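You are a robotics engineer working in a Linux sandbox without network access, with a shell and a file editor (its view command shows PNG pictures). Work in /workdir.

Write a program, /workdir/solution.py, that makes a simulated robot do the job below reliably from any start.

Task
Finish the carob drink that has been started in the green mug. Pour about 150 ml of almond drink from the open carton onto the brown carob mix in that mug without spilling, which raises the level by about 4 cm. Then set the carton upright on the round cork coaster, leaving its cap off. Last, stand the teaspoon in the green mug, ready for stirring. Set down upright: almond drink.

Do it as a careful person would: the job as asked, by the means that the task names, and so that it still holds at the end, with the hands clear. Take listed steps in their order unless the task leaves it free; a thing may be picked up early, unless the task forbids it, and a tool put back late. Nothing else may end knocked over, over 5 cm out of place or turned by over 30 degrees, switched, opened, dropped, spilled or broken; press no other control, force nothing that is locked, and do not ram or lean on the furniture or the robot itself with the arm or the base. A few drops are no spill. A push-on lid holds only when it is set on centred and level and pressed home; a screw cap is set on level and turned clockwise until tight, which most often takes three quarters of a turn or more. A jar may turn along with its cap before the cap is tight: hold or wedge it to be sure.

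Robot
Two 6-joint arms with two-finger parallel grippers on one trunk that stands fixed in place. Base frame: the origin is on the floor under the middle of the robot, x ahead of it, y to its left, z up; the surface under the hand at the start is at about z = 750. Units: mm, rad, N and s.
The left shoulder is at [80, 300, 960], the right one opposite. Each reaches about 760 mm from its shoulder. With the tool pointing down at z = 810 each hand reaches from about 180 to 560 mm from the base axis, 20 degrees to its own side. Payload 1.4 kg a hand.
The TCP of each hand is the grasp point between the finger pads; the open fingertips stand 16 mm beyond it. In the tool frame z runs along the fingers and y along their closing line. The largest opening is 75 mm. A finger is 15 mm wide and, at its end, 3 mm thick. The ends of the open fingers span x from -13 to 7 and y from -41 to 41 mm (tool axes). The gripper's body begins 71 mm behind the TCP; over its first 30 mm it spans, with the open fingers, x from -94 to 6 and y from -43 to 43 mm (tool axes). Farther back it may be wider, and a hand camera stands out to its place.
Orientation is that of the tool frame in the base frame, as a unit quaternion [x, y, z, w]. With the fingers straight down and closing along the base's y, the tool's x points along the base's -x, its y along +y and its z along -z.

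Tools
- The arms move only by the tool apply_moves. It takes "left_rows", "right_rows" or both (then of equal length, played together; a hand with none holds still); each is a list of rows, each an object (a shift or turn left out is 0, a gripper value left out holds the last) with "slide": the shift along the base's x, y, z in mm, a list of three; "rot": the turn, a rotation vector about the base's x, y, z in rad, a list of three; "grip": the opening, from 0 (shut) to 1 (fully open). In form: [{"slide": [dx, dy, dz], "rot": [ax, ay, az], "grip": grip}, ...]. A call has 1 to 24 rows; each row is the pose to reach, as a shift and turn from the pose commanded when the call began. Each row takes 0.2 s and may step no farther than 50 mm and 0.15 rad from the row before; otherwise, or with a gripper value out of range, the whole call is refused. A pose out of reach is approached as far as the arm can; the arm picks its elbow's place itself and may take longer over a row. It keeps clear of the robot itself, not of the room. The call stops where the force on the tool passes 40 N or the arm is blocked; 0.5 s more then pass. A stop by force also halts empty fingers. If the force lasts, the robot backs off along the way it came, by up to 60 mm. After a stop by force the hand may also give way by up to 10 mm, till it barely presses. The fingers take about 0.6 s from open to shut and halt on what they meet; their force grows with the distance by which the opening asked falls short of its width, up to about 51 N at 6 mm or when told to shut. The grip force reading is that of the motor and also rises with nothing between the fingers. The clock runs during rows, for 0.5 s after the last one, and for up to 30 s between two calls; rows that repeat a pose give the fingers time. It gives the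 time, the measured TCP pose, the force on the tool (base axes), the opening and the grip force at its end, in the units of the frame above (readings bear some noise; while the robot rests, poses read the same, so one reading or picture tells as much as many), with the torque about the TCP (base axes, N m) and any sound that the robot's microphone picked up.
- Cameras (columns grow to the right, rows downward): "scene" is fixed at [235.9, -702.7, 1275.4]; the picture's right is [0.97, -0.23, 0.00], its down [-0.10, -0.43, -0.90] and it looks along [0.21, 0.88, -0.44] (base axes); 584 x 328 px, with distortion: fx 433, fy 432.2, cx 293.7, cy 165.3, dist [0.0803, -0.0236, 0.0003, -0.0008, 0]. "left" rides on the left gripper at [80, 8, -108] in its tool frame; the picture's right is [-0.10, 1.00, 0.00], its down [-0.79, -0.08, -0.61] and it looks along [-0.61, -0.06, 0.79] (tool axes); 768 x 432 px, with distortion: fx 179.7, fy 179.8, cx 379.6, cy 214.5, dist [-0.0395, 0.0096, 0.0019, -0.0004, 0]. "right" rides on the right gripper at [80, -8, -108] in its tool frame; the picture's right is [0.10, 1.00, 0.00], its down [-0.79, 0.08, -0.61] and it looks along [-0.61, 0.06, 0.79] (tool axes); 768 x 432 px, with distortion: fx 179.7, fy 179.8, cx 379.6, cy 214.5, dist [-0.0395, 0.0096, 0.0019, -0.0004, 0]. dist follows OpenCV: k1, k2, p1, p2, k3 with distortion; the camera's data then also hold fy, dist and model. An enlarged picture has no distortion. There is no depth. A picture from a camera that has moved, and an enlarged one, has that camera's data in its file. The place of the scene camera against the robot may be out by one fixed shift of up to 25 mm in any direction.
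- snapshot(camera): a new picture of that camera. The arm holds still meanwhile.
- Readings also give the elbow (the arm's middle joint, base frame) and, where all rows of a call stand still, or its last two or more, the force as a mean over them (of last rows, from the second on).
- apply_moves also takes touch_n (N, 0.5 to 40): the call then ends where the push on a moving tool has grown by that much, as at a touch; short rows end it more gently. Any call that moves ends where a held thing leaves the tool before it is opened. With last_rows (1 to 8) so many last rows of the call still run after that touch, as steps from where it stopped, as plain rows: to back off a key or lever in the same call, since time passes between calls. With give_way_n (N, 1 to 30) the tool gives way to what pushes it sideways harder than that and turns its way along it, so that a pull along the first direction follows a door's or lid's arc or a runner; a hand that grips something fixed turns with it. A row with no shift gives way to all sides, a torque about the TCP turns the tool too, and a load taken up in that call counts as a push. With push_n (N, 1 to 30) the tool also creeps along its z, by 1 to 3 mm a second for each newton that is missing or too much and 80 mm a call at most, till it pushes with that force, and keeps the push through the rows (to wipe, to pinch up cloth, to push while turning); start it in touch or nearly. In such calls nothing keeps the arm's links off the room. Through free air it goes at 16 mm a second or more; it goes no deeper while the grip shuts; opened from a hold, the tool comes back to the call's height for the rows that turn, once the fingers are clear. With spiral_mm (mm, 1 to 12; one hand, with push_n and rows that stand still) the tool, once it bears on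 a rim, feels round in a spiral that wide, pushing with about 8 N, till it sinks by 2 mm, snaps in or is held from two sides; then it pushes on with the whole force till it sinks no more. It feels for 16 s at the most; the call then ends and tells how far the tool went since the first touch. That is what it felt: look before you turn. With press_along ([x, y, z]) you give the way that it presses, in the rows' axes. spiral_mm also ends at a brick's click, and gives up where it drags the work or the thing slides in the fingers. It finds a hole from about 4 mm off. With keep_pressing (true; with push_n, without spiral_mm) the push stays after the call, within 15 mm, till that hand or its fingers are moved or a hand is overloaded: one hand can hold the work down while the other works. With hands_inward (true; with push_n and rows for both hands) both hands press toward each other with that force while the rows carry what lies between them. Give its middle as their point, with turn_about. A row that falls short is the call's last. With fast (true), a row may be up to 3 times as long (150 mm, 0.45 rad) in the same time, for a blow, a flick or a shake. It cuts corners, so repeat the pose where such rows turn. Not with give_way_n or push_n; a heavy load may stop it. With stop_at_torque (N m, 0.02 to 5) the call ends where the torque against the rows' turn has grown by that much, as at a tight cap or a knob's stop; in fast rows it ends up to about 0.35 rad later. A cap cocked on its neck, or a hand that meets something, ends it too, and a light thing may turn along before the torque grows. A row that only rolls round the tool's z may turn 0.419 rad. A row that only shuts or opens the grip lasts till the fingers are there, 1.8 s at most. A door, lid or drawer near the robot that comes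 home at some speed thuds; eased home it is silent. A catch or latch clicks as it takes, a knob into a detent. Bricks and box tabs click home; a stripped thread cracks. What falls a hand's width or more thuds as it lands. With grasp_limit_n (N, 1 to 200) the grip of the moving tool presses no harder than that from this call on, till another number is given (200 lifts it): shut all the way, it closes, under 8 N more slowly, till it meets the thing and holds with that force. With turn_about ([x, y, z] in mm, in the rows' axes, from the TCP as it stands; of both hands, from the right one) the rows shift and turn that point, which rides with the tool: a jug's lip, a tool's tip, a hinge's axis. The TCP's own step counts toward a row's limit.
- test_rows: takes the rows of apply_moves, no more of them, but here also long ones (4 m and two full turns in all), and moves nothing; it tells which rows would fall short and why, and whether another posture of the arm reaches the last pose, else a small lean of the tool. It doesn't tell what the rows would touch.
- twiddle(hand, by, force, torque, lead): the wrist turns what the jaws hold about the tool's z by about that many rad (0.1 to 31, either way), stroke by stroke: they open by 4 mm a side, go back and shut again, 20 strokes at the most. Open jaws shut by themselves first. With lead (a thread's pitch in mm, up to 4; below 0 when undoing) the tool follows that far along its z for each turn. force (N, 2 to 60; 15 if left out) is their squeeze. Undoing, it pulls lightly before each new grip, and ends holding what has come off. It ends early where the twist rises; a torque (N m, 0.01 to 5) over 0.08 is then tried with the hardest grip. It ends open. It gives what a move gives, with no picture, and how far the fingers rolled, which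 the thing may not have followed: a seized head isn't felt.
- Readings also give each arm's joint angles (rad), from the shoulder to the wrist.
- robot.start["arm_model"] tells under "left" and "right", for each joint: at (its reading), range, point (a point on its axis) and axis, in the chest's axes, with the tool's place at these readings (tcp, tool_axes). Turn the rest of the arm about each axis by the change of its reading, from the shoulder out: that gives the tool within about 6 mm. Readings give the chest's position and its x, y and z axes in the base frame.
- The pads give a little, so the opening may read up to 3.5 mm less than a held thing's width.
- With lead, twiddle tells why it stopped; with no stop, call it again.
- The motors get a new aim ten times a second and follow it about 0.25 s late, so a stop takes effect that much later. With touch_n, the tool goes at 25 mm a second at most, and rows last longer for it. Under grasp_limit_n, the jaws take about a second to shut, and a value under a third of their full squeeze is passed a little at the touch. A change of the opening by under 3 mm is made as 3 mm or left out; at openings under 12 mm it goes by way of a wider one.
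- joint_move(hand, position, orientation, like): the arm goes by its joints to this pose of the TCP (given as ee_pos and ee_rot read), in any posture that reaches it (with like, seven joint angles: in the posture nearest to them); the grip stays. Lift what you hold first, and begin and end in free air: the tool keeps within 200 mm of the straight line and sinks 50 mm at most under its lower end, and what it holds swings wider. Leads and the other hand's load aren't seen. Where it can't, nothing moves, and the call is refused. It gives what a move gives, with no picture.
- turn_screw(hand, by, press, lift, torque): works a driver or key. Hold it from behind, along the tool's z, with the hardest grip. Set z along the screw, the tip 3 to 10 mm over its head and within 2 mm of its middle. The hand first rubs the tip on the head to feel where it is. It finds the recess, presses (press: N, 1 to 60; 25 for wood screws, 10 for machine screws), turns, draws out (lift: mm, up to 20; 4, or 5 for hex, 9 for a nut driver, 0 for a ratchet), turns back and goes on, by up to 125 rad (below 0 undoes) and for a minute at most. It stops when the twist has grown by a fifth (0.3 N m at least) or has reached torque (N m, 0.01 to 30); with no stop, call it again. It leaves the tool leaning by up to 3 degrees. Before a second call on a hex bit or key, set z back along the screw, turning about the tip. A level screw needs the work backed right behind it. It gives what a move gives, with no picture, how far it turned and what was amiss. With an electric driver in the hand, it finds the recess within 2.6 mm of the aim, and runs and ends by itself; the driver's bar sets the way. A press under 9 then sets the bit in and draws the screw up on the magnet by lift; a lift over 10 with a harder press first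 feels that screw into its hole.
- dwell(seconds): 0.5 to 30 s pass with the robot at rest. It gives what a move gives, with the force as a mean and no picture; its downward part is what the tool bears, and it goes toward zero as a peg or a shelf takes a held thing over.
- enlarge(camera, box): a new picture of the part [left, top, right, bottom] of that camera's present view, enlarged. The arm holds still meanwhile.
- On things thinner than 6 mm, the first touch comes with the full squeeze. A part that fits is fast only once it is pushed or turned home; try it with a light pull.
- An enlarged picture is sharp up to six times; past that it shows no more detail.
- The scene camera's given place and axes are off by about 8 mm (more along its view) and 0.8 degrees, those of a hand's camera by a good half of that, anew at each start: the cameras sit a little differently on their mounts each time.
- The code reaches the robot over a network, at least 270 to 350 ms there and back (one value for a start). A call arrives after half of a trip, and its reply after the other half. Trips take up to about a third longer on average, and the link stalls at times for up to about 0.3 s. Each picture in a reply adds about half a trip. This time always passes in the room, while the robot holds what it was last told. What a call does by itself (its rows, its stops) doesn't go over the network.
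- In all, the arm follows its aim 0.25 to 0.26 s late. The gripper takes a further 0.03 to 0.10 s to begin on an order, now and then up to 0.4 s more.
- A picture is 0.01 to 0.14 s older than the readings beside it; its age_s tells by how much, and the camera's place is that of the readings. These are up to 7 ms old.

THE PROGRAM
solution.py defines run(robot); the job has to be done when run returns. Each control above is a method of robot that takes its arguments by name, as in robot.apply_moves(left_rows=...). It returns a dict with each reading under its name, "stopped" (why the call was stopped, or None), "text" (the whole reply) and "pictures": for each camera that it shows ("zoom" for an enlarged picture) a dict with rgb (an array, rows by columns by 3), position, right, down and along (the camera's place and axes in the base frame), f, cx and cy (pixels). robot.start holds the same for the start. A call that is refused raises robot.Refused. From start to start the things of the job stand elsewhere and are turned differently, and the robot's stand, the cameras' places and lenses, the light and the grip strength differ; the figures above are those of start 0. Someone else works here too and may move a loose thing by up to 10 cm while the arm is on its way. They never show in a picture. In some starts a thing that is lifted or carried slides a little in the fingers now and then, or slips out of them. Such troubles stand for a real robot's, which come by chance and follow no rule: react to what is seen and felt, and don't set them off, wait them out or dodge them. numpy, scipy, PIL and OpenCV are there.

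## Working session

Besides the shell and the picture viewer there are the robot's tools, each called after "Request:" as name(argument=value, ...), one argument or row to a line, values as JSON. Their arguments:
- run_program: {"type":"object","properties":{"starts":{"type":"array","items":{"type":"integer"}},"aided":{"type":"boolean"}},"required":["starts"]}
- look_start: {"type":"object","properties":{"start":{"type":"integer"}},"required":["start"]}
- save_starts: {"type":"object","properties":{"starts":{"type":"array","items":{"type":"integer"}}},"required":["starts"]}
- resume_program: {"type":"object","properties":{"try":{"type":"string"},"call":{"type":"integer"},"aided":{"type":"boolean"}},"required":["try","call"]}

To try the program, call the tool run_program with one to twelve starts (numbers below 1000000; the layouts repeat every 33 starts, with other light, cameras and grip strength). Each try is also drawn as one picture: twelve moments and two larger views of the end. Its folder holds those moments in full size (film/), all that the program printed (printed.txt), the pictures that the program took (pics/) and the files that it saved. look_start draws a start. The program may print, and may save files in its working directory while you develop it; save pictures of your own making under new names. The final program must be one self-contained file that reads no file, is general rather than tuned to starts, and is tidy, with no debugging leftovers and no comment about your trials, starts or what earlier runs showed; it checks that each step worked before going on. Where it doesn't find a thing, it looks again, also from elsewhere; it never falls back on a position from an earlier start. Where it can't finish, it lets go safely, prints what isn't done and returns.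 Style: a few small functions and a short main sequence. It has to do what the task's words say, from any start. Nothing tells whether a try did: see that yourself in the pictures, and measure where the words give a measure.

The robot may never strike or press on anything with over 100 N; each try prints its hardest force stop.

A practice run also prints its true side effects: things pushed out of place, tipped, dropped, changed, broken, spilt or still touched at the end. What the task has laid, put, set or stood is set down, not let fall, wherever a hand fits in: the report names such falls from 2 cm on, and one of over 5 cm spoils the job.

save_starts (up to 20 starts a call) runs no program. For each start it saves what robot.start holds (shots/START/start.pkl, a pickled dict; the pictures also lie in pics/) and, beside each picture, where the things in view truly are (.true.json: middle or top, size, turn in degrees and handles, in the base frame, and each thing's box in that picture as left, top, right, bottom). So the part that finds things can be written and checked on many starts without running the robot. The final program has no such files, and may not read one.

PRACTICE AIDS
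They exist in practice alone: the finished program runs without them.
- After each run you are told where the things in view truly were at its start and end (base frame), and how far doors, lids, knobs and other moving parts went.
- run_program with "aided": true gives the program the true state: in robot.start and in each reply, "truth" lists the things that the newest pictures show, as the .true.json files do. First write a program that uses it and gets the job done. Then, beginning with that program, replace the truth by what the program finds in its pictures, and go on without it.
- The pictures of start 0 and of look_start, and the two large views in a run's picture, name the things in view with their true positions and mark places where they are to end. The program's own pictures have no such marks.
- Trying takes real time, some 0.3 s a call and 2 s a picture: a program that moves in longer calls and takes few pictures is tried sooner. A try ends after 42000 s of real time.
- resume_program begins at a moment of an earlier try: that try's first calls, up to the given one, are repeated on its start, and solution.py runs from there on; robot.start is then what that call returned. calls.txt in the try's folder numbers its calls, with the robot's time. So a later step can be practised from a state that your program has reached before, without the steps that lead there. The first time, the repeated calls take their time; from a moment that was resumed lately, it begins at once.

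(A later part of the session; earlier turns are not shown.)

```bash
cd /workdir; mkdir -p dev; cat > dev/summ.py <<'E'
import json,pickle,numpy as np,glob,sys
for s in range(33):
    try: d=pickle.load(open(f'shots/{s}/start.pkl','rb'))
    except Exception: continue
    th={}
    for c in ['scene','left','right']:
        for t in json.load(open(f'shots/{s}/pics/000_{c}.true.json'))['things']:
            th[(t['name'],tuple(t['centre']))]=t
    print('==',s,'L',d['left_ee_pos'],'R',d['right_ee_pos'],'chest',d['chest position'],'cam',d['pictures']['scene']['position'],d['pictures']['scene']['along'],d['pictures']['scene']['f'],d['pictures']['scene']['rgb'].shape, d['pictures']['left']['f'],d['pictures']['left']['rgb'].shape)
    for (n,c),t in th.items():
        if n in('almond drink carton','mug','coaster','teaspoon'): print('   ',n,c,t.get('size'),t.get('yaw'),t.get('foot_top_z'),t.get('handles'))
    print('    others:',[(n,tuple(int(x) for x in c[:2])) for (n,c),t in th.items() if n not in('almond drink carton','mug','coaster','teaspoon')])
E
python3 dev/summ.py
```

```text
== 0 L [399.2, 301.2, 890.4] R [398.7, -299.7, 885.6] chest [-0.1, -0.0, 960.0] cam [ 235.9 -702.7 1275.4] [ 0.2068  0.8752 -0.4374] 433.0 (328, 584, 3) 179.7 (432, 768, 3)
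    almond drink carton (355.0, 241.0, 852.0) [90.0, 61.0, 203.0] -67.0 [750.0, 953.0] None
    mug (391.0, 78.0, 797.0) [116.0, 78.0, 95.0] 162.0 [750.0, 845.0] [[340.0, 95.0, 805.0]]
    coaster (590.0, 176.0, 753.0) [100.0, 100.0, 6.0] 122.0 [750.0, 756.0] None
    teaspoon (382.0, -81.0, 757.0) [140.0, 29.0, 14.0] -23.0 [750.0, 764.0] [[364.0, -74.0, 757.0]]
    others: [('lid', (400, 420)), ('lid', (685, 322)), ('kitchen scale tare button', (522, 541)), ('carob jar', (685, 322)), ('napkin', (611, -476)), ('small dish', (685, -298)), ('kitchen scale', (605, 600)), ('small dish', (725, 87))]
== 1 L [308.2, 302.4, 885.3] R [398.0, -299.8, 884.3] chest [-0.0, -0.1, 960.0] cam [ 693.3  693.2 1294.8] [-0.4217 -0.8008 -0.4254] 420.6 (328, 584, 3) 179.7 (432, 768, 3)
    almond drink carton (458.0, 281.0, 851.0) [90.0, 61.0, 203.0] 74.0 [750.0, 953.0] None
    mug (454.0, -22.0, 797.0) [116.0, 78.0, 95.0] -81.0 [750.0, 845.0] [[462.0, -75.0, 805.0]]
    coaster (587.0, 56.0, 753.0) [100.0, 100.0, 6.0] 23.0 [750.0, 756.0] None
    teaspoon (406.0, -255.0, 757.0) [140.0, 29.0, 14.0] -28.0 [750.0, 764.0] [[389.0, -246.0, 757.0]]
    others: [('lid', (450, 370)), ('kitchen scale tare button', (572, 491)), ('small dish', (735, -341)), ('napkin', (661, -526)), ('lid', (735, 279)), ('carob jar', (735, 279)), ('kitchen scale', (655, 550))]
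== 2 L [397.4, 301.4, 885.0] R [397.0, -301.1, 884.5] chest [-0.0, -0.2, 959.8] cam [ 845.1  559.3 1285.6] [-0.5049 -0.7076 -0.4944] 349.6 (328, 584, 3) 179.7 (432, 768, 3)
    almond drink carton (446.0, 139.0, 851.0) [90.0, 61.0, 203.0] 154.0 [750.0, 953.0] None
    mug (581.0, 20.0, 797.0) [116.0, 78.0, 95.0] 152.0 [750.0, 845.0] [[534.0, 46.0, 805.0]]
    coaster (605.0, 177.0, 753.0) [100.0, 100.0, 6.0] 8.0 [750.0, 756.0] None
    teaspoon (327.0, -186.0, 757.0) [140.0, 29.0, 14.0] 31.0 [750.0, 764.0] [[310.0, -196.0, 757.0]]
    others: [('lid', (400, 320)), ('kitchen scale tare button', (522, 441)), ('lid', (685, 309)), ('carob jar', (685, 309)), ('kitchen scale', (605, 500)), ('small dish', (685, -311)), ('napkin', (611, -576)), ('small dish', (725, 73))]
== 3 L [497.2, 299.0, 884.7] R [398.4, -298.8, 884.3] chest [-0.0, -0.0, 960.1] cam [ 5.8100e+01 -9.0000e-01  1.4808e+03] [ 0.6849 -0.0061 -0.7286] 240.1 (328, 584, 3) 179.7 (432, 768, 3)
    almond drink carton (396.0, 209.0, 851.0) [90.0, 61.0, 203.0] -100.0 [750.0, 953.0] None
    mug (448.0, -50.0, 797.0) [116.0, 78.0, 95.0] -113.0 [750.0, 845.0] [[427.0, -100.0, 805.0]]
    coaster (660.0, 38.0, 753.0) [100.0, 100.0, 6.0] -78.0 [750.0, 756.0] None
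    teaspoon (601.0, -215.0, 757.0) [140.0, 29.0, 14.0] 77.0 [750.0, 764.0] [[597.0, -234.0, 757.0]]
    others: [('lid', (450, 370)), ('kitchen scale tare button', (572, 491)), ('lid', (735, 300)), ('carob jar', (735, 300)), ('kitchen scale', (655, 550)), ('small dish', (735, -320)), ('napkin', (661, -526)), ('small dish', (775, 65))]
== 4 L [306.7, 299.2, 885.3] R [397.5, -303.1, 884.6] chest [0.0, -0.1, 959.9] cam [ 694.7  657.7 1185.4] [-0.5355 -0.7881 -0.3036] 396.1 (328, 584, 3) 179.7 (432, 768, 3)
    almond drink carton (483.0, 290.0, 851.0) [90.0, 61.0, 203.0] 126.0 [750.0, 953.0] None
    mug (407.0, -12.0, 797.0) [116.0, 78.0, 95.0] -97.0 [750.0, 845.0] [[400.0, -65.0, 805.0]]
    coaster (450.0, 131.0, 753.0) [100.0, 100.0, 6.0] 176.0 [750.0, 756.0] None
    teaspoon (250.0, -225.0, 757.0) [140.0, 29.0, 14.0] 164.0 [750.0, 764.0] [[269.0, -230.0, 757.0]]
    others: [('lid', (350, 370)), ('small dish', (635, -345)), ('kitchen scale tare button', (472, 491)), ('napkin', (561, -526)), ('lid', (635, 275)), ('carob jar', (635, 275)), ('kitchen scale', (555, 550)), ('painted mug', (750, -98))]
== 5 L [497.6, 303.5, 885.1] R [397.4, -300.3, 884.3] chest [-0.0, -0.1, 959.9] cam [  -29.8 -1026.9  1241.8] [ 0.293   0.9093 -0.2955] 433.0 (328, 584, 3) 179.7 (432, 768, 3)
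    almond drink carton (386.0, 223.0, 851.0) [90.0, 61.0, 203.0] -44.0 [750.0, 953.0] None
    mug (404.0, 10.0, 797.0) [116.0, 78.0, 95.0] 71.0 [750.0, 845.0] [[421.0, 61.0, 805.0]]
    coaster (550.0, 53.0, 753.0) [100.0, 100.0, 6.0] -7.0 [750.0, 756.0] None
    teaspoon (316.0, -190.0, 757.0) [140.0, 29.0, 14.0] -131.0 [750.0, 764.0] [[329.0, -175.0, 757.0]]
    others: [('lid', (635, 286)), ('carob jar', (635, 286)), ('lid', (350, 370)), ('kitchen scale tare button', (472, 491)), ('small dish', (635, -334)), ('kitchen scale', (555, 550)), ('napkin', (561, -526)), ('small dish', (675, 51)), ('lid', (850, 441)), ('almonds jar', (850, 441)), ('syrup bottle flip lid', (875, 131)), ('syrup bottle', (875, 131))]
== 6 L [267.9, 581.1, 887.5] R [397.7, -300.9, 884.2] chest [-0.1, -0.1, 960.1] cam [ 829.  -544.8 1293.4] [-0.5325  0.726  -0.4351] 405.9 (328, 584, 3) 179.7 (432, 768, 3)
    almond drink carton (448.0, 259.0, 851.0) [90.0, 61.0, 203.0] -5.0 [750.0, 953.0] None
    mug (457.0, 94.0, 797.0) [116.0, 78.0, 95.0] 93.0 [750.0, 845.0] [[454.0, 147.0, 805.0]]
    coaster (590.0, 229.0, 753.0) [100.0, 100.0, 6.0] -94.0 [750.0, 756.0] None
    teaspoon (349.0, -109.0, 757.0) [140.0, 29.0, 14.0] 53.0 [750.0, 764.0] [[337.0, -124.0, 757.0]]
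    others: [('lid', (350, 420)), ('kitchen scale tare button', (472, 541)), ('small dish', (635, -276)), ('napkin', (561, -476)), ('kitchen scale', (555, 600)), ('lid', (635, 344)), ('carob jar', (635, 344))]
== 7 L [258.8, 590.0, 897.8] R [399.3, -297.8, 875.0] chest [-0.0, -0.1, 960.0] cam [ 720.5  938.7 1195.3] [-0.3908 -0.8786 -0.2745] 433.0 (328, 584, 3) 179.7 (432, 768, 3)
    almond drink carton (432.0, 343.0, 851.0) [90.0, 61.0, 203.0] 77.0 [750.0, 953.0] None
    mug (400.0, 94.0, 797.0) [116.0, 78.0, 95.0] 78.0 [750.0, 845.0] [[410.0, 146.0, 805.0]]
    coaster (535.0, 215.0, 753.0) [100.0, 100.0, 6.0] -159.0 [750.0, 756.0] None
    teaspoon (504.0, -77.0, 757.0) [140.0, 29.0, 14.0] -123.0 [750.0, 764.0] [[514.0, -61.0, 757.0]]
    others: [('small dish', (635, -250)), ('kitchen scale tare button', (472, 491)), ('lid', (350, 370)), ('napkin', (561, -526)), ('kitchen scale', (555, 550)), ('lid', (635, 370))]
== 8 L [399.0, 303.1, 886.4] R [397.7, -301.4, 884.5] chest [0.0, -0.2, 959.9] cam [-223.4 1390.5 1471.3] [ 0.3761 -0.8623 -0.3391] 433.0 (328, 584, 3) 179.7 (432, 768, 3)
    almond drink carton (363.0, 113.0, 851.0) [90.0, 61.0, 203.0] 120.0 [750.0, 953.0] None
    mug (526.0, 4.0, 797.0) [116.0, 78.0, 95.0] 93.0 [750.0, 845.0] [[523.0, 57.0, 805.0]]
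    coaster (526.0, 279.0, 753.0) [100.0, 100.0, 6.0] 5.0 [750.0, 756.0] None
    teaspoon (359.0, -100.0, 757.0) [140.0, 29.0, 14.0] 44.0 [750.0, 764.0] [[345.0, -114.0, 757.0]]
    others: [('lid', (350, 320)), ('kitchen scale tare button', (472, 441)), ('kitchen scale', (555, 500)), ('lid', (675, 275)), ('carob jar', (675, 275)), ('small dish', (675, -345)), ('napkin', (561, -576)), ('small dish', (715, 40))]
== 9 L [396.4, 300.5, 887.1] R [397.7, -300.8, 884.2] chest [0.1, -0.1, 960.0] cam [-327.  -873.6 1147.5] [ 0.5875  0.7894 -0.1779] 433.0 (328, 584, 3) 179.7 (432, 768, 3)
    almond drink carton (357.0, 206.0, 851.0) [90.0, 61.0, 203.0] -50.0 [750.0, 953.0] None
    mug (563.0, -22.0, 797.0) [116.0, 78.0, 95.0] -88.0 [750.0, 845.0] [[565.0, -75.0, 805.0]]
    coaster (595.0, 118.0, 753.0) [100.0, 100.0, 6.0] 152.0 [750.0, 756.0] None
    teaspoon (347.0, -174.0, 757.0) [140.0, 29.0, 14.0] -138.0 [750.0, 764.0] [[361.0, -161.0, 757.0]]
    others: [('lid', (400, 370)), ('kitchen scale tare button', (522, 491)), ('lid', (726, 325)), ('napkin', (611, -526)), ('carob jar', (726, 325)), ('kitchen scale', (605, 550)), ('small dish', (726, -295)), ('small dish', (766, 90))]
== 10 L [396.1, 301.4, 885.0] R [397.9, -303.1, 884.3] chest [0.1, 0.1, 960.1] cam [ 717.2 -669.3 1286.8] [-0.3456  0.8218 -0.453 ] 382.3 (328, 584, 3) 179.7 (432, 768, 3)
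    almond drink carton (459.0, 189.0, 851.0) [90.0, 61.0, 203.0] 131.0 [750.0, 953.0] None
    mug (464.0, -32.0, 797.0) [116.0, 78.0, 95.0] 115.0 [750.0, 845.0] [[442.0, 17.0, 805.0]]
    coaster (696.0, 8.0, 753.0) [100.0, 100.0, 6.0] -158.0 [750.0, 756.0] None
    teaspoon (430.0, -168.0, 757.0) [140.0, 29.0, 14.0] 30.0 [750.0, 764.0] [[413.0, -178.0, 757.0]]
    others: [('lid', (550, 270)), ('kitchen scale tare button', (672, 391)), ('lid', (777, 225)), ('carob jar', (777, 225)), ('kitchen scale', (755, 450)), ('small dish', (777, -395))]
== 11 L [397.1, 298.3, 885.6] R [398.6, -303.2, 884.4] chest [0.1, 0.0, 960.2] cam [  99.6   92.9 1713.1] [ 0.3467 -0.083  -0.9343] 376.3 (328, 584, 3) 179.7 (432, 768, 3)
    almond drink carton (558.0, 241.0, 851.0) [90.0, 61.0, 203.0] -98.0 [750.0, 953.0] None
    mug (491.0, 73.0, 797.0) [116.0, 78.0, 95.0] 74.0 [750.0, 845.0] [[506.0, 125.0, 805.0]]
    coaster (623.0, 84.0, 753.0) [100.0, 100.0, 6.0] 1.0 [750.0, 756.0] None
    teaspoon (332.0, -94.0, 757.0) [140.0, 29.0, 14.0] -164.0 [750.0, 764.0] [[351.0, -89.0, 757.0]]
    others: [('lid', (400, 370)), ('kitchen scale tare button', (522, 491)), ('lid', (719, 325)), ('napkin', (611, -526)), ('carob jar', (719, 325)), ('small dish', (719, -295)), ('kitchen scale', (605, 550)), ('small dish', (759, 90))]
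== 12 L [397.8, 298.3, 885.1] R [395.7, -299.6, 884.1] chest [-0.1, 0.0, 960.0] cam [ 664.2  750.7 1180.3] [-0.213  -0.913  -0.3479] 335.2 (328, 584, 3) 179.7 (432, 768, 3)
    almond drink carton (581.0, 238.0, 851.0) [90.0, 61.0, 203.0] -152.0 [750.0, 953.0] None
    mug (490.0, 58.0, 797.0) [116.0, 78.0, 95.0] 53.0 [750.0, 845.0] [[522.0, 101.0, 805.0]]
    coaster (700.0, 221.0, 753.0) [100.0, 100.0, 6.0] -90.0 [750.0, 756.0] None
    teaspoon (538.0, -241.0, 757.0) [140.0, 29.0, 14.0] -20.0 [750.0, 764.0] [[520.0, -234.0, 757.0]]
    others: [('lid', (500, 420)), ('kitchen scale tare button', (622, 541)), ('napkin', (711, -476)), ('lid', (785, 336)), ('carob jar', (785, 336)), ('small dish', (785, -284)), ('kitchen scale', (705, 600))]
== 13 L [308.0, 297.8, 884.5] R [397.0, -297.0, 884.4] chest [0.0, -0.1, 959.9] cam [  47.2 1692.8 2113. ] [ 0.1602 -0.8148 -0.5571] 433.0 (328, 584, 3) 179.7 (432, 768, 3)
    almond drink carton (474.0, 227.0, 851.0) [90.0, 61.0, 203.0] -115.0 [750.0, 953.0] None
    mug (445.0, -58.0, 797.0) [116.0, 78.0, 95.0] 71.0 [750.0, 845.0] [[462.0, -7.0, 805.0]]
    coaster (539.0, 85.0, 753.0) [100.0, 100.0, 6.0] 163.0 [750.0, 756.0] None
    teaspoon (524.0, -231.0, 757.0) [140.0, 29.0, 14.0] -137.0 [750.0, 764.0] [[538.0, -218.0, 757.0]]
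    others: [('lid', (400, 320)), ('small dish', (685, -387)), ('napkin', (611, -576)), ('kitchen scale', (605, 500)), ('lid', (685, 233)), ('carob jar', (685, 233)), ('painted mug', (800, -140))]
== 14 L [496.4, 303.8, 884.8] R [395.8, -300.2, 884.4] chest [-0.1, 0.0, 960.0] cam [ 697.7 -662.6 1285.8] [-0.3839  0.7886 -0.4804] 348.9 (328, 584, 3) 179.7 (432, 768, 3)
    almond drink carton (370.0, 220.0, 851.0) [90.0, 61.0, 203.0] 133.0 [750.0, 953.0] None
    mug (557.0, -4.0, 797.0) [116.0, 78.0, 95.0] -145.0 [750.0, 845.0] [[513.0, -35.0, 805.0]]
    coaster (549.0, 241.0, 753.0) [100.0, 100.0, 6.0] -49.0 [750.0, 756.0] None
    teaspoon (515.0, -173.0, 757.0) [140.0, 29.0, 14.0] -144.0 [750.0, 764.0] [[531.0, -162.0, 757.0]]
    others: [('lid', (400, 320)), ('kitchen scale tare button', (522, 441)), ('lid', (685, 310)), ('carob jar', (685, 310)), ('kitchen scale', (605, 500)), ('small dish', (685, -310)), ('small dish', (725, 75)), ('napkin', (611, -576)), ('lid', (900, 465)), ('almonds jar', (900, 465))]
== 15 L [284.1, 573.8, 886.6] R [394.2, -302.4, 884.6] chest [-0.1, -0.1, 959.9] cam [ 790.5 -630.  1206.2] [-0.4346  0.8342 -0.3396] 383.7 (328, 584, 3) 179.7 (432, 768, 3)
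    almond drink carton (440.0, 304.0, 851.0) [90.0, 61.0, 203.0] 149.0 [750.0, 953.0] None
    mug (480.0, 56.0, 797.0) [116.0, 78.0, 95.0] 97.0 [750.0, 845.0] [[473.0, 109.0, 805.0]]
    coaster (594.0, 186.0, 753.0) [100.0, 100.0, 6.0] -91.0 [750.0, 756.0] None
    teaspoon (492.0, -98.0, 757.0) [140.0, 29.0, 14.0] -164.0 [750.0, 764.0] [[511.0, -92.0, 757.0]]
    others: [('lid', (350, 420)), ('kitchen scale tare button', (472, 541)), ('napkin', (561, -476)), ('kitchen scale', (555, 600)), ('small dish', (672, -245)), ('lid', (672, 375)), ('carob jar', (672, 375))]
== 16 L [393.9, 299.4, 889.6] R [397.7, -299.2, 884.5] chest [0.1, -0.0, 959.9] cam [  91.8 -675.9 1241.6] [ 0.2801  0.8651 -0.416 ] 433.0 (328, 584, 3) 179.7 (432, 768, 3)
    almond drink carton (350.0, 161.0, 851.0) [90.0, 61.0, 203.0] -37.0 [750.0, 953.0] None
    mug (395.0, 22.0, 797.0) [116.0, 78.0, 95.0] -75.0 [750.0, 845.0] [[409.0, -30.0, 805.0]]
    coaster (598.0, 157.0, 753.0) [100.0, 100.0, 6.0] -9.0 [750.0, 756.0] None
    teaspoon (450.0, -149.0, 757.0) [140.0, 29.0, 14.0] 90.0 [750.0, 764.0] [[450.0, -168.0, 757.0]]
    others: [('lid', (350, 370)), ('kitchen scale tare button', (472, 491)), ('lid', (676, 325)), ('carob jar', (676, 325)), ('small dish', (676, -295)), ('napkin', (561, -526)), ('kitchen scale', (555, 550)), ('small dish', (716, 90))]
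== 17 L [397.8, 302.7, 885.1] R [397.0, -301.3, 884.3] chest [-0.1, 0.0, 959.9] cam [1092.5 -938.2 1248.6] [-0.5676  0.7692 -0.2935] 433.0 (328, 584, 3) 179.7 (432, 768, 3)
    almond drink carton (399.0, 154.0, 851.0) [90.0, 61.0, 203.0] -27.0 [750.0, 953.0] None
    mug (490.0, -10.0, 797.0) [116.0, 78.0, 95.0] -117.0 [750.0, 845.0] [[466.0, -57.0, 805.0]]
    coaster (431.0, 290.0, 753.0) [100.0, 100.0, 6.0] 41.0 [750.0, 756.0] None
    teaspoon (618.0, -223.0, 757.0) [140.0, 29.0, 14.0] -45.0 [750.0, 764.0] [[604.0, -210.0, 757.0]]
    others: [('lid', (538, 361)), ('kitchen scale tare button', (340, 398)), ('lid', (339, 226)), ('carob jar', (538, 361)), ('kitchen scale', (357, 499)), ('small dish', (732, 223)), ('lid', (581, 623)), ('almonds jar', (581, 623)), ('syrup bottle flip lid', (817, 421)), ('syrup bottle', (817, 421))]
== 18 L [496.2, 299.8, 884.4] R [397.1, -300.6, 884.8] chest [-0.0, -0.0, 960.0] cam [ 332.1  758.1 1242.3] [ 0.1061 -0.9095 -0.402 ] 361.9 (328, 584, 3) 179.7 (432, 768, 3)
    almond drink carton (386.0, 211.0, 851.0) [90.0, 61.0, 203.0] -136.0 [750.0, 953.0] None
    mug (444.0, 29.0, 797.0) [116.0, 78.0, 95.0] 10.0 [750.0, 845.0] [[496.0, 39.0, 805.0]]
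    coaster (652.0, 221.0, 753.0) [100.0, 100.0, 6.0] -100.0 [750.0, 756.0] None
    teaspoon (604.0, -133.0, 757.0) [140.0, 29.0, 14.0] 37.0 [750.0, 764.0] [[589.0, -145.0, 757.0]]
    others: [('lid', (450, 470)), ('lid', (735, 367)), ('carob jar', (735, 367)), ('napkin', (661, -426)), ('kitchen scale tare button', (572, 591)), ('small dish', (775, 131)), ('small dish', (735, -253)), ('kitchen scale', (655, 650))]
== 19 L [496.7, 303.2, 863.8] R [397.4, -302.1, 884.1] chest [-0.0, 0.1, 960.0] cam [ 138.6 -730.1 1253.7] [ 0.1522  0.9198 -0.3616] 428.7 (328, 584, 3) 179.7 (432, 768, 3)
    almond drink carton (399.0, 209.0, 851.0) [90.0, 61.0, 203.0] 21.0 [750.0, 953.0] None
    mug (471.0, 38.0, 797.0) [116.0, 78.0, 95.0] 151.0 [750.0, 845.0] [[425.0, 64.0, 805.0]]
    coaster (538.0, 203.0, 753.0) [100.0, 100.0, 6.0] -39.0 [750.0, 756.0] None
    teaspoon (277.0, -59.0, 757.0) [140.0, 29.0, 14.0] 105.0 [750.0, 764.0] [[282.0, -78.0, 757.0]]
    others: [('lid', (625, 375)), ('carob jar', (625, 375)), ('napkin', (511, -476)), ('lid', (300, 420)), ('small dish', (664, 140)), ('small dish', (625, -245)), ('kitchen scale tare button', (422, 541)), ('kitchen scale', (505, 600)), ('syrup bottle', (865, 220)), ('syrup bottle flip lid', (865, 220)), ('painted mug', (740, 2)), ('lid', (840, 530))]
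== 20 L [305.8, 300.0, 885.0] R [397.7, -300.0, 884.4] chest [-0.1, 0.0, 960.1] cam [  48.5  -11.5 1469.5] [ 0.5951 -0.0727 -0.8003] 196.9 (328, 584, 3) 179.7 (432, 768, 3)
    almond drink carton (458.0, 291.0, 851.0) [90.0, 61.0, 203.0] -76.0 [750.0, 953.0] None
    mug (385.0, 138.0, 797.0) [116.0, 78.0, 95.0] -130.0 [750.0, 845.0] [[350.0, 97.0, 805.0]]
    coaster (643.0, 265.0, 753.0) [100.0, 100.0, 6.0] -87.0 [750.0, 756.0] None
    teaspoon (447.0, -176.0, 757.0) [140.0, 29.0, 14.0] -123.0 [750.0, 764.0] [[457.0, -160.0, 757.0]]
    others: [('lid', (350, 420)), ('napkin', (561, -476)), ('small dish', (669, -245)), ('kitchen scale tare button', (472, 541)), ('lid', (669, 375)), ('carob jar', (669, 375)), ('kitchen scale', (555, 600))]
== 21 L [305.6, 297.6, 884.9] R [397.4, -299.4, 884.6] chest [-0.1, 0.1, 960.0] cam [ 635.5  747.8 1207.7] [-0.3291 -0.8833 -0.3337] 393.0 (328, 584, 3) 179.7 (432, 768, 3)
    almond drink carton (461.0, 271.0, 851.0) [90.0, 61.0, 203.0] 159.0 [750.0, 953.0] None
    mug (426.0, 38.0, 797.0) [116.0, 78.0, 95.0] 45.0 [750.0, 845.0] [[464.0, 76.0, 805.0]]
    coaster (592.0, 109.0, 753.0) [100.0, 100.0, 6.0] 69.0 [750.0, 756.0] None
    teaspoon (313.0, -229.0, 757.0) [140.0, 29.0, 14.0] -146.0 [750.0, 764.0] [[329.0, -218.0, 757.0]]
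    others: [('lid', (400, 420)), ('napkin', (611, -476)), ('small dish', (685, -294)), ('lid', (685, 326)), ('carob jar', (685, 326)), ('kitchen scale', (605, 600))]
== 22 L [496.4, 303.4, 884.8] R [398.4, -300.6, 884.4] chest [0.1, 0.1, 959.9] cam [ 874.1 -654.5 1127.3] [-0.5895  0.7576 -0.2803] 340.7 (328, 584, 3) 179.7 (432, 768, 3)
    almond drink carton (413.0, 233.0, 851.0) [90.0, 61.0, 203.0] -25.0 [750.0, 953.0] None
    mug (403.0, 5.0, 797.0) [116.0, 78.0, 95.0] 69.0 [750.0, 845.0] [[423.0, 55.0, 805.0]]
    coaster (595.0, 213.0, 753.0) [100.0, 100.0, 6.0] 100.0 [750.0, 756.0] None
    teaspoon (485.0, -257.0, 757.0) [140.0, 29.0, 14.0] 131.0 [750.0, 764.0] [[498.0, -272.0, 757.0]]
    others: [('lid', (400, 320)), ('kitchen scale tare button', (522, 441)), ('lid', (721, 275)), ('carob jar', (721, 275)), ('kitchen scale', (605, 500)), ('small dish', (721, -345)), ('napkin', (611, -576)), ('small dish', (760, 40))]
== 23 L [498.1, 303.4, 873.2] R [397.1, -302.7, 884.6] chest [-0.1, 0.1, 960.0] cam [  50.    10.9 1471.2] [ 0.609   0.069  -0.7902] 241.8 (328, 584, 3) 179.7 (432, 768, 3)
    almond drink carton (416.0, 268.0, 851.0) [90.0, 61.0, 203.0] -147.0 [750.0, 953.0] None
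    mug (545.0, 20.0, 797.0) [116.0, 78.0, 95.0] 89.0 [750.0, 845.0] [[546.0, 73.0, 805.0]]
    coaster (572.0, 192.0, 753.0) [100.0, 100.0, 6.0] 77.0 [750.0, 756.0] None
    teaspoon (340.0, -144.0, 757.0) [140.0, 29.0, 14.0] 70.0 [750.0, 764.0] [[334.0, -162.0, 757.0]]
    others: [('lid', (654, 325)), ('lid', (400, 370)), ('carob jar', (654, 325)), ('kitchen scale tare button', (522, 491)), ('small dish', (654, -295)), ('kitchen scale', (605, 550)), ('small dish', (694, 90)), ('napkin', (611, -526)), ('lid', (869, 480)), ('almonds jar', (869, 480)), ('syrup bottle flip lid', (894, 170)), ('syrup bottle', (894, 170))]
== 24 L [396.9, 300.2, 885.0] R [398.4, -299.7, 884.5] chest [0.1, 0.0, 960.1] cam [ 854.7 -922.2 1322.1] [-0.4096  0.8459 -0.3415] 433.0 (328, 584, 3) 179.7 (432, 768, 3)
    almond drink carton (447.0, 139.0, 851.0) [90.0, 61.0, 203.0] 59.0 [750.0, 953.0] None
    mug (603.0, -38.0, 797.0) [116.0, 78.0, 95.0] 3.0 [750.0, 845.0] [[656.0, -35.0, 805.0]]
    coaster (588.0, 72.0, 753.0) [100.0, 100.0, 6.0] -174.0 [750.0, 756.0] None
    teaspoon (428.0, -51.0, 757.0) [140.0, 29.0, 14.0] 105.0 [750.0, 764.0] [[433.0, -70.0, 757.0]]
    others: [('lid', (400, 370)), ('kitchen scale tare button', (522, 491)), ('lid', (685, 264)), ('carob jar', (685, 264)), ('small dish', (685, -356)), ('napkin', (611, -526)), ('kitchen scale', (605, 550)), ('small dish', (725, 29))]
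== 25 L [306.1, 300.3, 884.7] R [395.3, -299.8, 884.5] chest [-0.0, -0.0, 960.1] cam [ 791.5 -643.9 1138.1] [-0.5561  0.7762 -0.297 ] 337.0 (328, 584, 3) 179.7 (432, 768, 3)
    almond drink carton (483.0, 217.0, 851.0) [90.0, 61.0, 203.0] 152.0 [750.0, 953.0] None
    mug (382.0, 76.0, 797.0) [116.0, 78.0, 95.0] 107.0 [750.0, 845.0] [[366.0, 127.0, 805.0]]
    coaster (544.0, 47.0, 753.0) [100.0, 100.0, 6.0] -160.0 [750.0, 756.0] None
    teaspoon (491.0, -199.0, 757.0) [140.0, 29.0, 14.0] -156.0 [750.0, 764.0] [[509.0, -191.0, 757.0]]
    others: [('lid', (350, 370)), ('small dish', (635, -334)), ('kitchen scale tare button', (472, 491)), ('napkin', (561, -526)), ('lid', (635, 286)), ('carob jar', (635, 286)), ('kitchen scale', (555, 550)), ('painted mug', (750, -87))]
== 26 L [398.8, 302.7, 885.6] R [398.0, -297.6, 884.3] chest [0.1, -0.1, 960.0] cam [ 257.6 -740.7 1255.9] [ 0.0419  0.8941 -0.446 ] 324.1 (328, 584, 3) 179.7 (432, 768, 3)
    almond drink carton (396.0, 131.0, 851.0) [90.0, 61.0, 203.0] 69.0 [750.0, 953.0] None
    mug (450.0, 18.0, 797.0) [116.0, 78.0, 95.0] 175.0 [750.0, 845.0] [[397.0, 22.0, 805.0]]
    coaster (544.0, 218.0, 753.0) [100.0, 100.0, 6.0] -164.0 [750.0, 756.0] None
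    teaspoon (370.0, -293.0, 757.0) [140.0, 29.0, 14.0] 7.0 [750.0, 764.0] [[351.0, -296.0, 757.0]]
    others: [('lid', (400, 320)), ('kitchen scale tare button', (522, 441)), ('lid', (685, 238)), ('carob jar', (685, 238)), ('kitchen scale', (605, 500)), ('small dish', (685, -382)), ('napkin', (611, -576)), ('painted mug', (800, -135))]
== 27 L [398.1, 299.4, 885.6] R [399.2, -299.8, 884.8] chest [-0.0, -0.0, 960.2] cam [ 766.5 -654.  1220. ] [-0.4331  0.8059 -0.4036] 327.7 (328, 584, 3) 179.7 (432, 768, 3)
    almond drink carton (476.0, 183.0, 851.0) [90.0, 61.0, 203.0] -10.0 [750.0, 953.0] None
    mug (503.0, 33.0, 797.0) [116.0, 78.0, 95.0] 102.0 [750.0, 845.0] [[492.0, 86.0, 805.0]]
    coaster (609.0, 192.0, 753.0) [100.0, 100.0, 6.0] 27.0 [750.0, 756.0] None
    teaspoon (526.0, -219.0, 757.0) [140.0, 29.0, 14.0] 7.0 [750.0, 764.0] [[507.0, -221.0, 757.0]]
    others: [('lid', (400, 370)), ('kitchen scale tare button', (522, 491)), ('lid', (724, 325)), ('napkin', (611, -526)), ('carob jar', (724, 325)), ('small dish', (724, -295)), ('kitchen scale', (605, 550)), ('small dish', (764, 90))]
== 28 L [397.2, 296.9, 885.3] R [397.9, -297.3, 884.2] chest [0.1, 0.1, 960.0] cam [ 821.7 -665.  1129.7] [-0.5262  0.8202 -0.2247] 402.8 (328, 584, 3) 179.7 (432, 768, 3)
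    almond drink carton (518.0, 119.0, 851.0) [90.0, 61.0, 203.0] -37.0 [750.0, 953.0] None
    mug (520.0, -17.0, 797.0) [116.0, 78.0, 95.0] -69.0 [750.0, 845.0] [[540.0, -67.0, 805.0]]
    coaster (659.0, 103.0, 753.0) [100.0, 100.0, 6.0] -78.0 [750.0, 756.0] None
    teaspoon (355.0, -156.0, 757.0) [140.0, 29.0, 14.0] 148.0 [750.0, 764.0] [[371.0, -166.0, 757.0]]
    others: [('lid', (500, 320)), ('lid', (748, 275)), ('carob jar', (748, 275)), ('small dish', (748, -345)), ('kitchen scale', (705, 500)), ('napkin', (711, -576))]
== 29 L [397.7, 297.1, 885.3] R [397.4, -299.9, 884.0] chest [-0.1, 0.1, 960.1] cam [1121.4   22.6 1109.9] [-0.9769 -0.0286 -0.2119] 378.0 (328, 584, 3) 179.7 (432, 768, 3)
    almond drink carton (346.0, 130.0, 851.0) [90.0, 61.0, 203.0] 60.0 [750.0, 953.0] None
    mug (425.0, -61.0, 797.0) [116.0, 78.0, 95.0] -126.0 [750.0, 845.0] [[394.0, -105.0, 805.0]]
    coaster (436.0, 228.0, 753.0) [100.0, 100.0, 6.0] -45.0 [750.0, 756.0] None
    teaspoon (495.0, -199.0, 757.0) [140.0, 29.0, 14.0] 33.0 [750.0, 764.0] [[479.0, -210.0, 757.0]]
    others: [('lid', (462, 356)), ('carob jar', (462, 356)), ('lid', (269, 226)), ('kitchen scale tare button', (270, 398)), ('kitchen scale', (286, 499)), ('small dish', (655, 217)), ('lid', (504, 617)), ('almonds jar', (504, 617)), ('syrup bottle flip lid', (741, 416)), ('syrup bottle', (741, 416)), ('painted mug', (807, 173)), ('lid', (819, 345))]
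== 30 L [497.0, 303.2, 885.4] R [397.7, -302.1, 884.8] chest [-0.0, 0.0, 960.1] cam [ 879.8 -970.2 1197.2] [-0.4744  0.8551 -0.2092] 433.0 (328, 584, 3) 179.7 (432, 768, 3)
    almond drink carton (375.0, 194.0, 851.0) [90.0, 61.0, 203.0] 103.0 [750.0, 953.0] None
    mug (425.0, 52.0, 797.0) [116.0, 78.0, 95.0] 135.0 [750.0, 845.0] [[387.0, 89.0, 805.0]]
    coaster (571.0, 156.0, 753.0) [100.0, 100.0, 6.0] 1.0 [750.0, 756.0] None
    teaspoon (344.0, -85.0, 757.0) [140.0, 29.0, 14.0] -161.0 [750.0, 764.0] [[362.0, -79.0, 757.0]]
    others: [('lid', (400, 320)), ('kitchen scale tare button', (522, 441)), ('lid', (685, 346)), ('carob jar', (685, 346)), ('kitchen scale', (605, 500)), ('small dish', (685, -274)), ('small dish', (725, 111)), ('napkin', (611, -576)), ('syrup bottle flip lid', (925, 191)), ('syrup bottle', (925, 191)), ('painted mug', (800, -27)), ('lid', (900, 501))]
== 31 L [227.6, 610.5, 877.6] R [397.5, -300.8, 884.2] chest [-0.0, -0.0, 960.1] cam [ 446.2  951.7 1322.5] [-0.1585 -0.8983 -0.4098] 433.0 (328, 584, 3) 179.7 (432, 768, 3)
    almond drink carton (408.0, 381.0, 851.0) [90.0, 61.0, 203.0] 68.0 [750.0, 953.0] None
    mug (349.0, 140.0, 797.0) [116.0, 78.0, 95.0] -179.0 [750.0, 845.0] [[296.0, 139.0, 805.0]]
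    coaster (446.0, 260.0, 753.0) [100.0, 100.0, 6.0] -90.0 [750.0, 756.0] None
    teaspoon (345.0, -164.0, 757.0) [140.0, 29.0, 14.0] 76.0 [750.0, 764.0] [[340.0, -183.0, 757.0]]
    others: [('small dish', (531, -245)), ('kitchen scale tare button', (422, 541)), ('lid', (300, 420)), ('napkin', (511, -476)), ('kitchen scale', (505, 600)), ('tea strainer', (716, -285)), ('banana', (716, -460)), ('lid', (531, 375)), ('side plate', (716, -460)), ('carob jar', (531, 375)), ('painted mug', (646, 2)), ('cereal bowl', (751, -110))]
== 32 L [397.1, 300.6, 884.8] R [397.9, -302.9, 884.4] chest [0.1, 0.0, 960.0] cam [  32.9    6.7 2072.1] [ 0.362  -0.007  -0.9322] 433.0 (328, 584, 3) 179.7 (432, 768, 3)
    almond drink carton (624.0, 138.0, 851.0) [90.0, 61.0, 203.0] -97.0 [750.0, 953.0] None
    mug (467.0, -97.0, 797.0) [116.0, 78.0, 95.0] 86.0 [750.0, 845.0] [[471.0, -44.0, 805.0]]
    coaster (617.0, -39.0, 753.0) [100.0, 100.0, 6.0] 87.0 [750.0, 756.0] None
    teaspoon (580.0, -230.0, 757.0) [140.0, 29.0, 14.0] 121.0 [750.0, 764.0] [[590.0, -247.0, 757.0]]
    others: [('lid', (450, 270)), ('kitchen scale tare button', (572, 391)), ('kitchen scale', (655, 450)), ('lid', (735, 185)), ('carob jar', (735, 185)), ('small dish', (735, -435)), ('napkin', (661, -626))]
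```

```bash
cd /workdir; cat > dev/mont.py <<'E'
import cv2,numpy as np,sys
def mont(files,out,cols=3,labels=None,scale=1.0):
    ims=[cv2.imread(f) if isinstance(f,str) else f.copy() for f in files]
    ims=[cv2.resize(i,None,fx=scale,fy=scale,interpolation=cv2.INTER_AREA if scale<1 else cv2.INTER_CUBIC) if scale!=1 else i for i in ims]
    h=max(i.shape[0] for i in ims); w=max(i.shape[1] for i in ims)
    rows=(len(ims)+cols-1)//cols
    M=np.zeros((rows*h,cols*w,3),np.uint8)
    for k,i in enumerate(ims):
        if labels: cv2.putText(i,str(labels[k]),(4,16),0,0.55,(0,255,255),2)
        M[k//cols*h:k//cols*h+i.shape[0],k%cols*w:k%cols*w+i.shape[1]]=i
    cv2.imwrite(out,M)
if __name__=='__main__':
    out=sys.argv[1]; cols=int(sys.argv[2]); sc=float(sys.argv[3]); fs=sys.argv[4:]
    mont(fs,out,cols,[f.split('/')[-1][:-4] for f in fs],sc)
E
python3 -c "
import sys; sys.path.insert(0,'dev')
from mont import mont
for k in range(3):
    r=range(k*12,min(33,k*12+12))
    mont([f'shots/{s}/pics/000_scene.png' for s in r],f'dev/m{k}.png',3,list(r))
"
```

```text
(no output)
```

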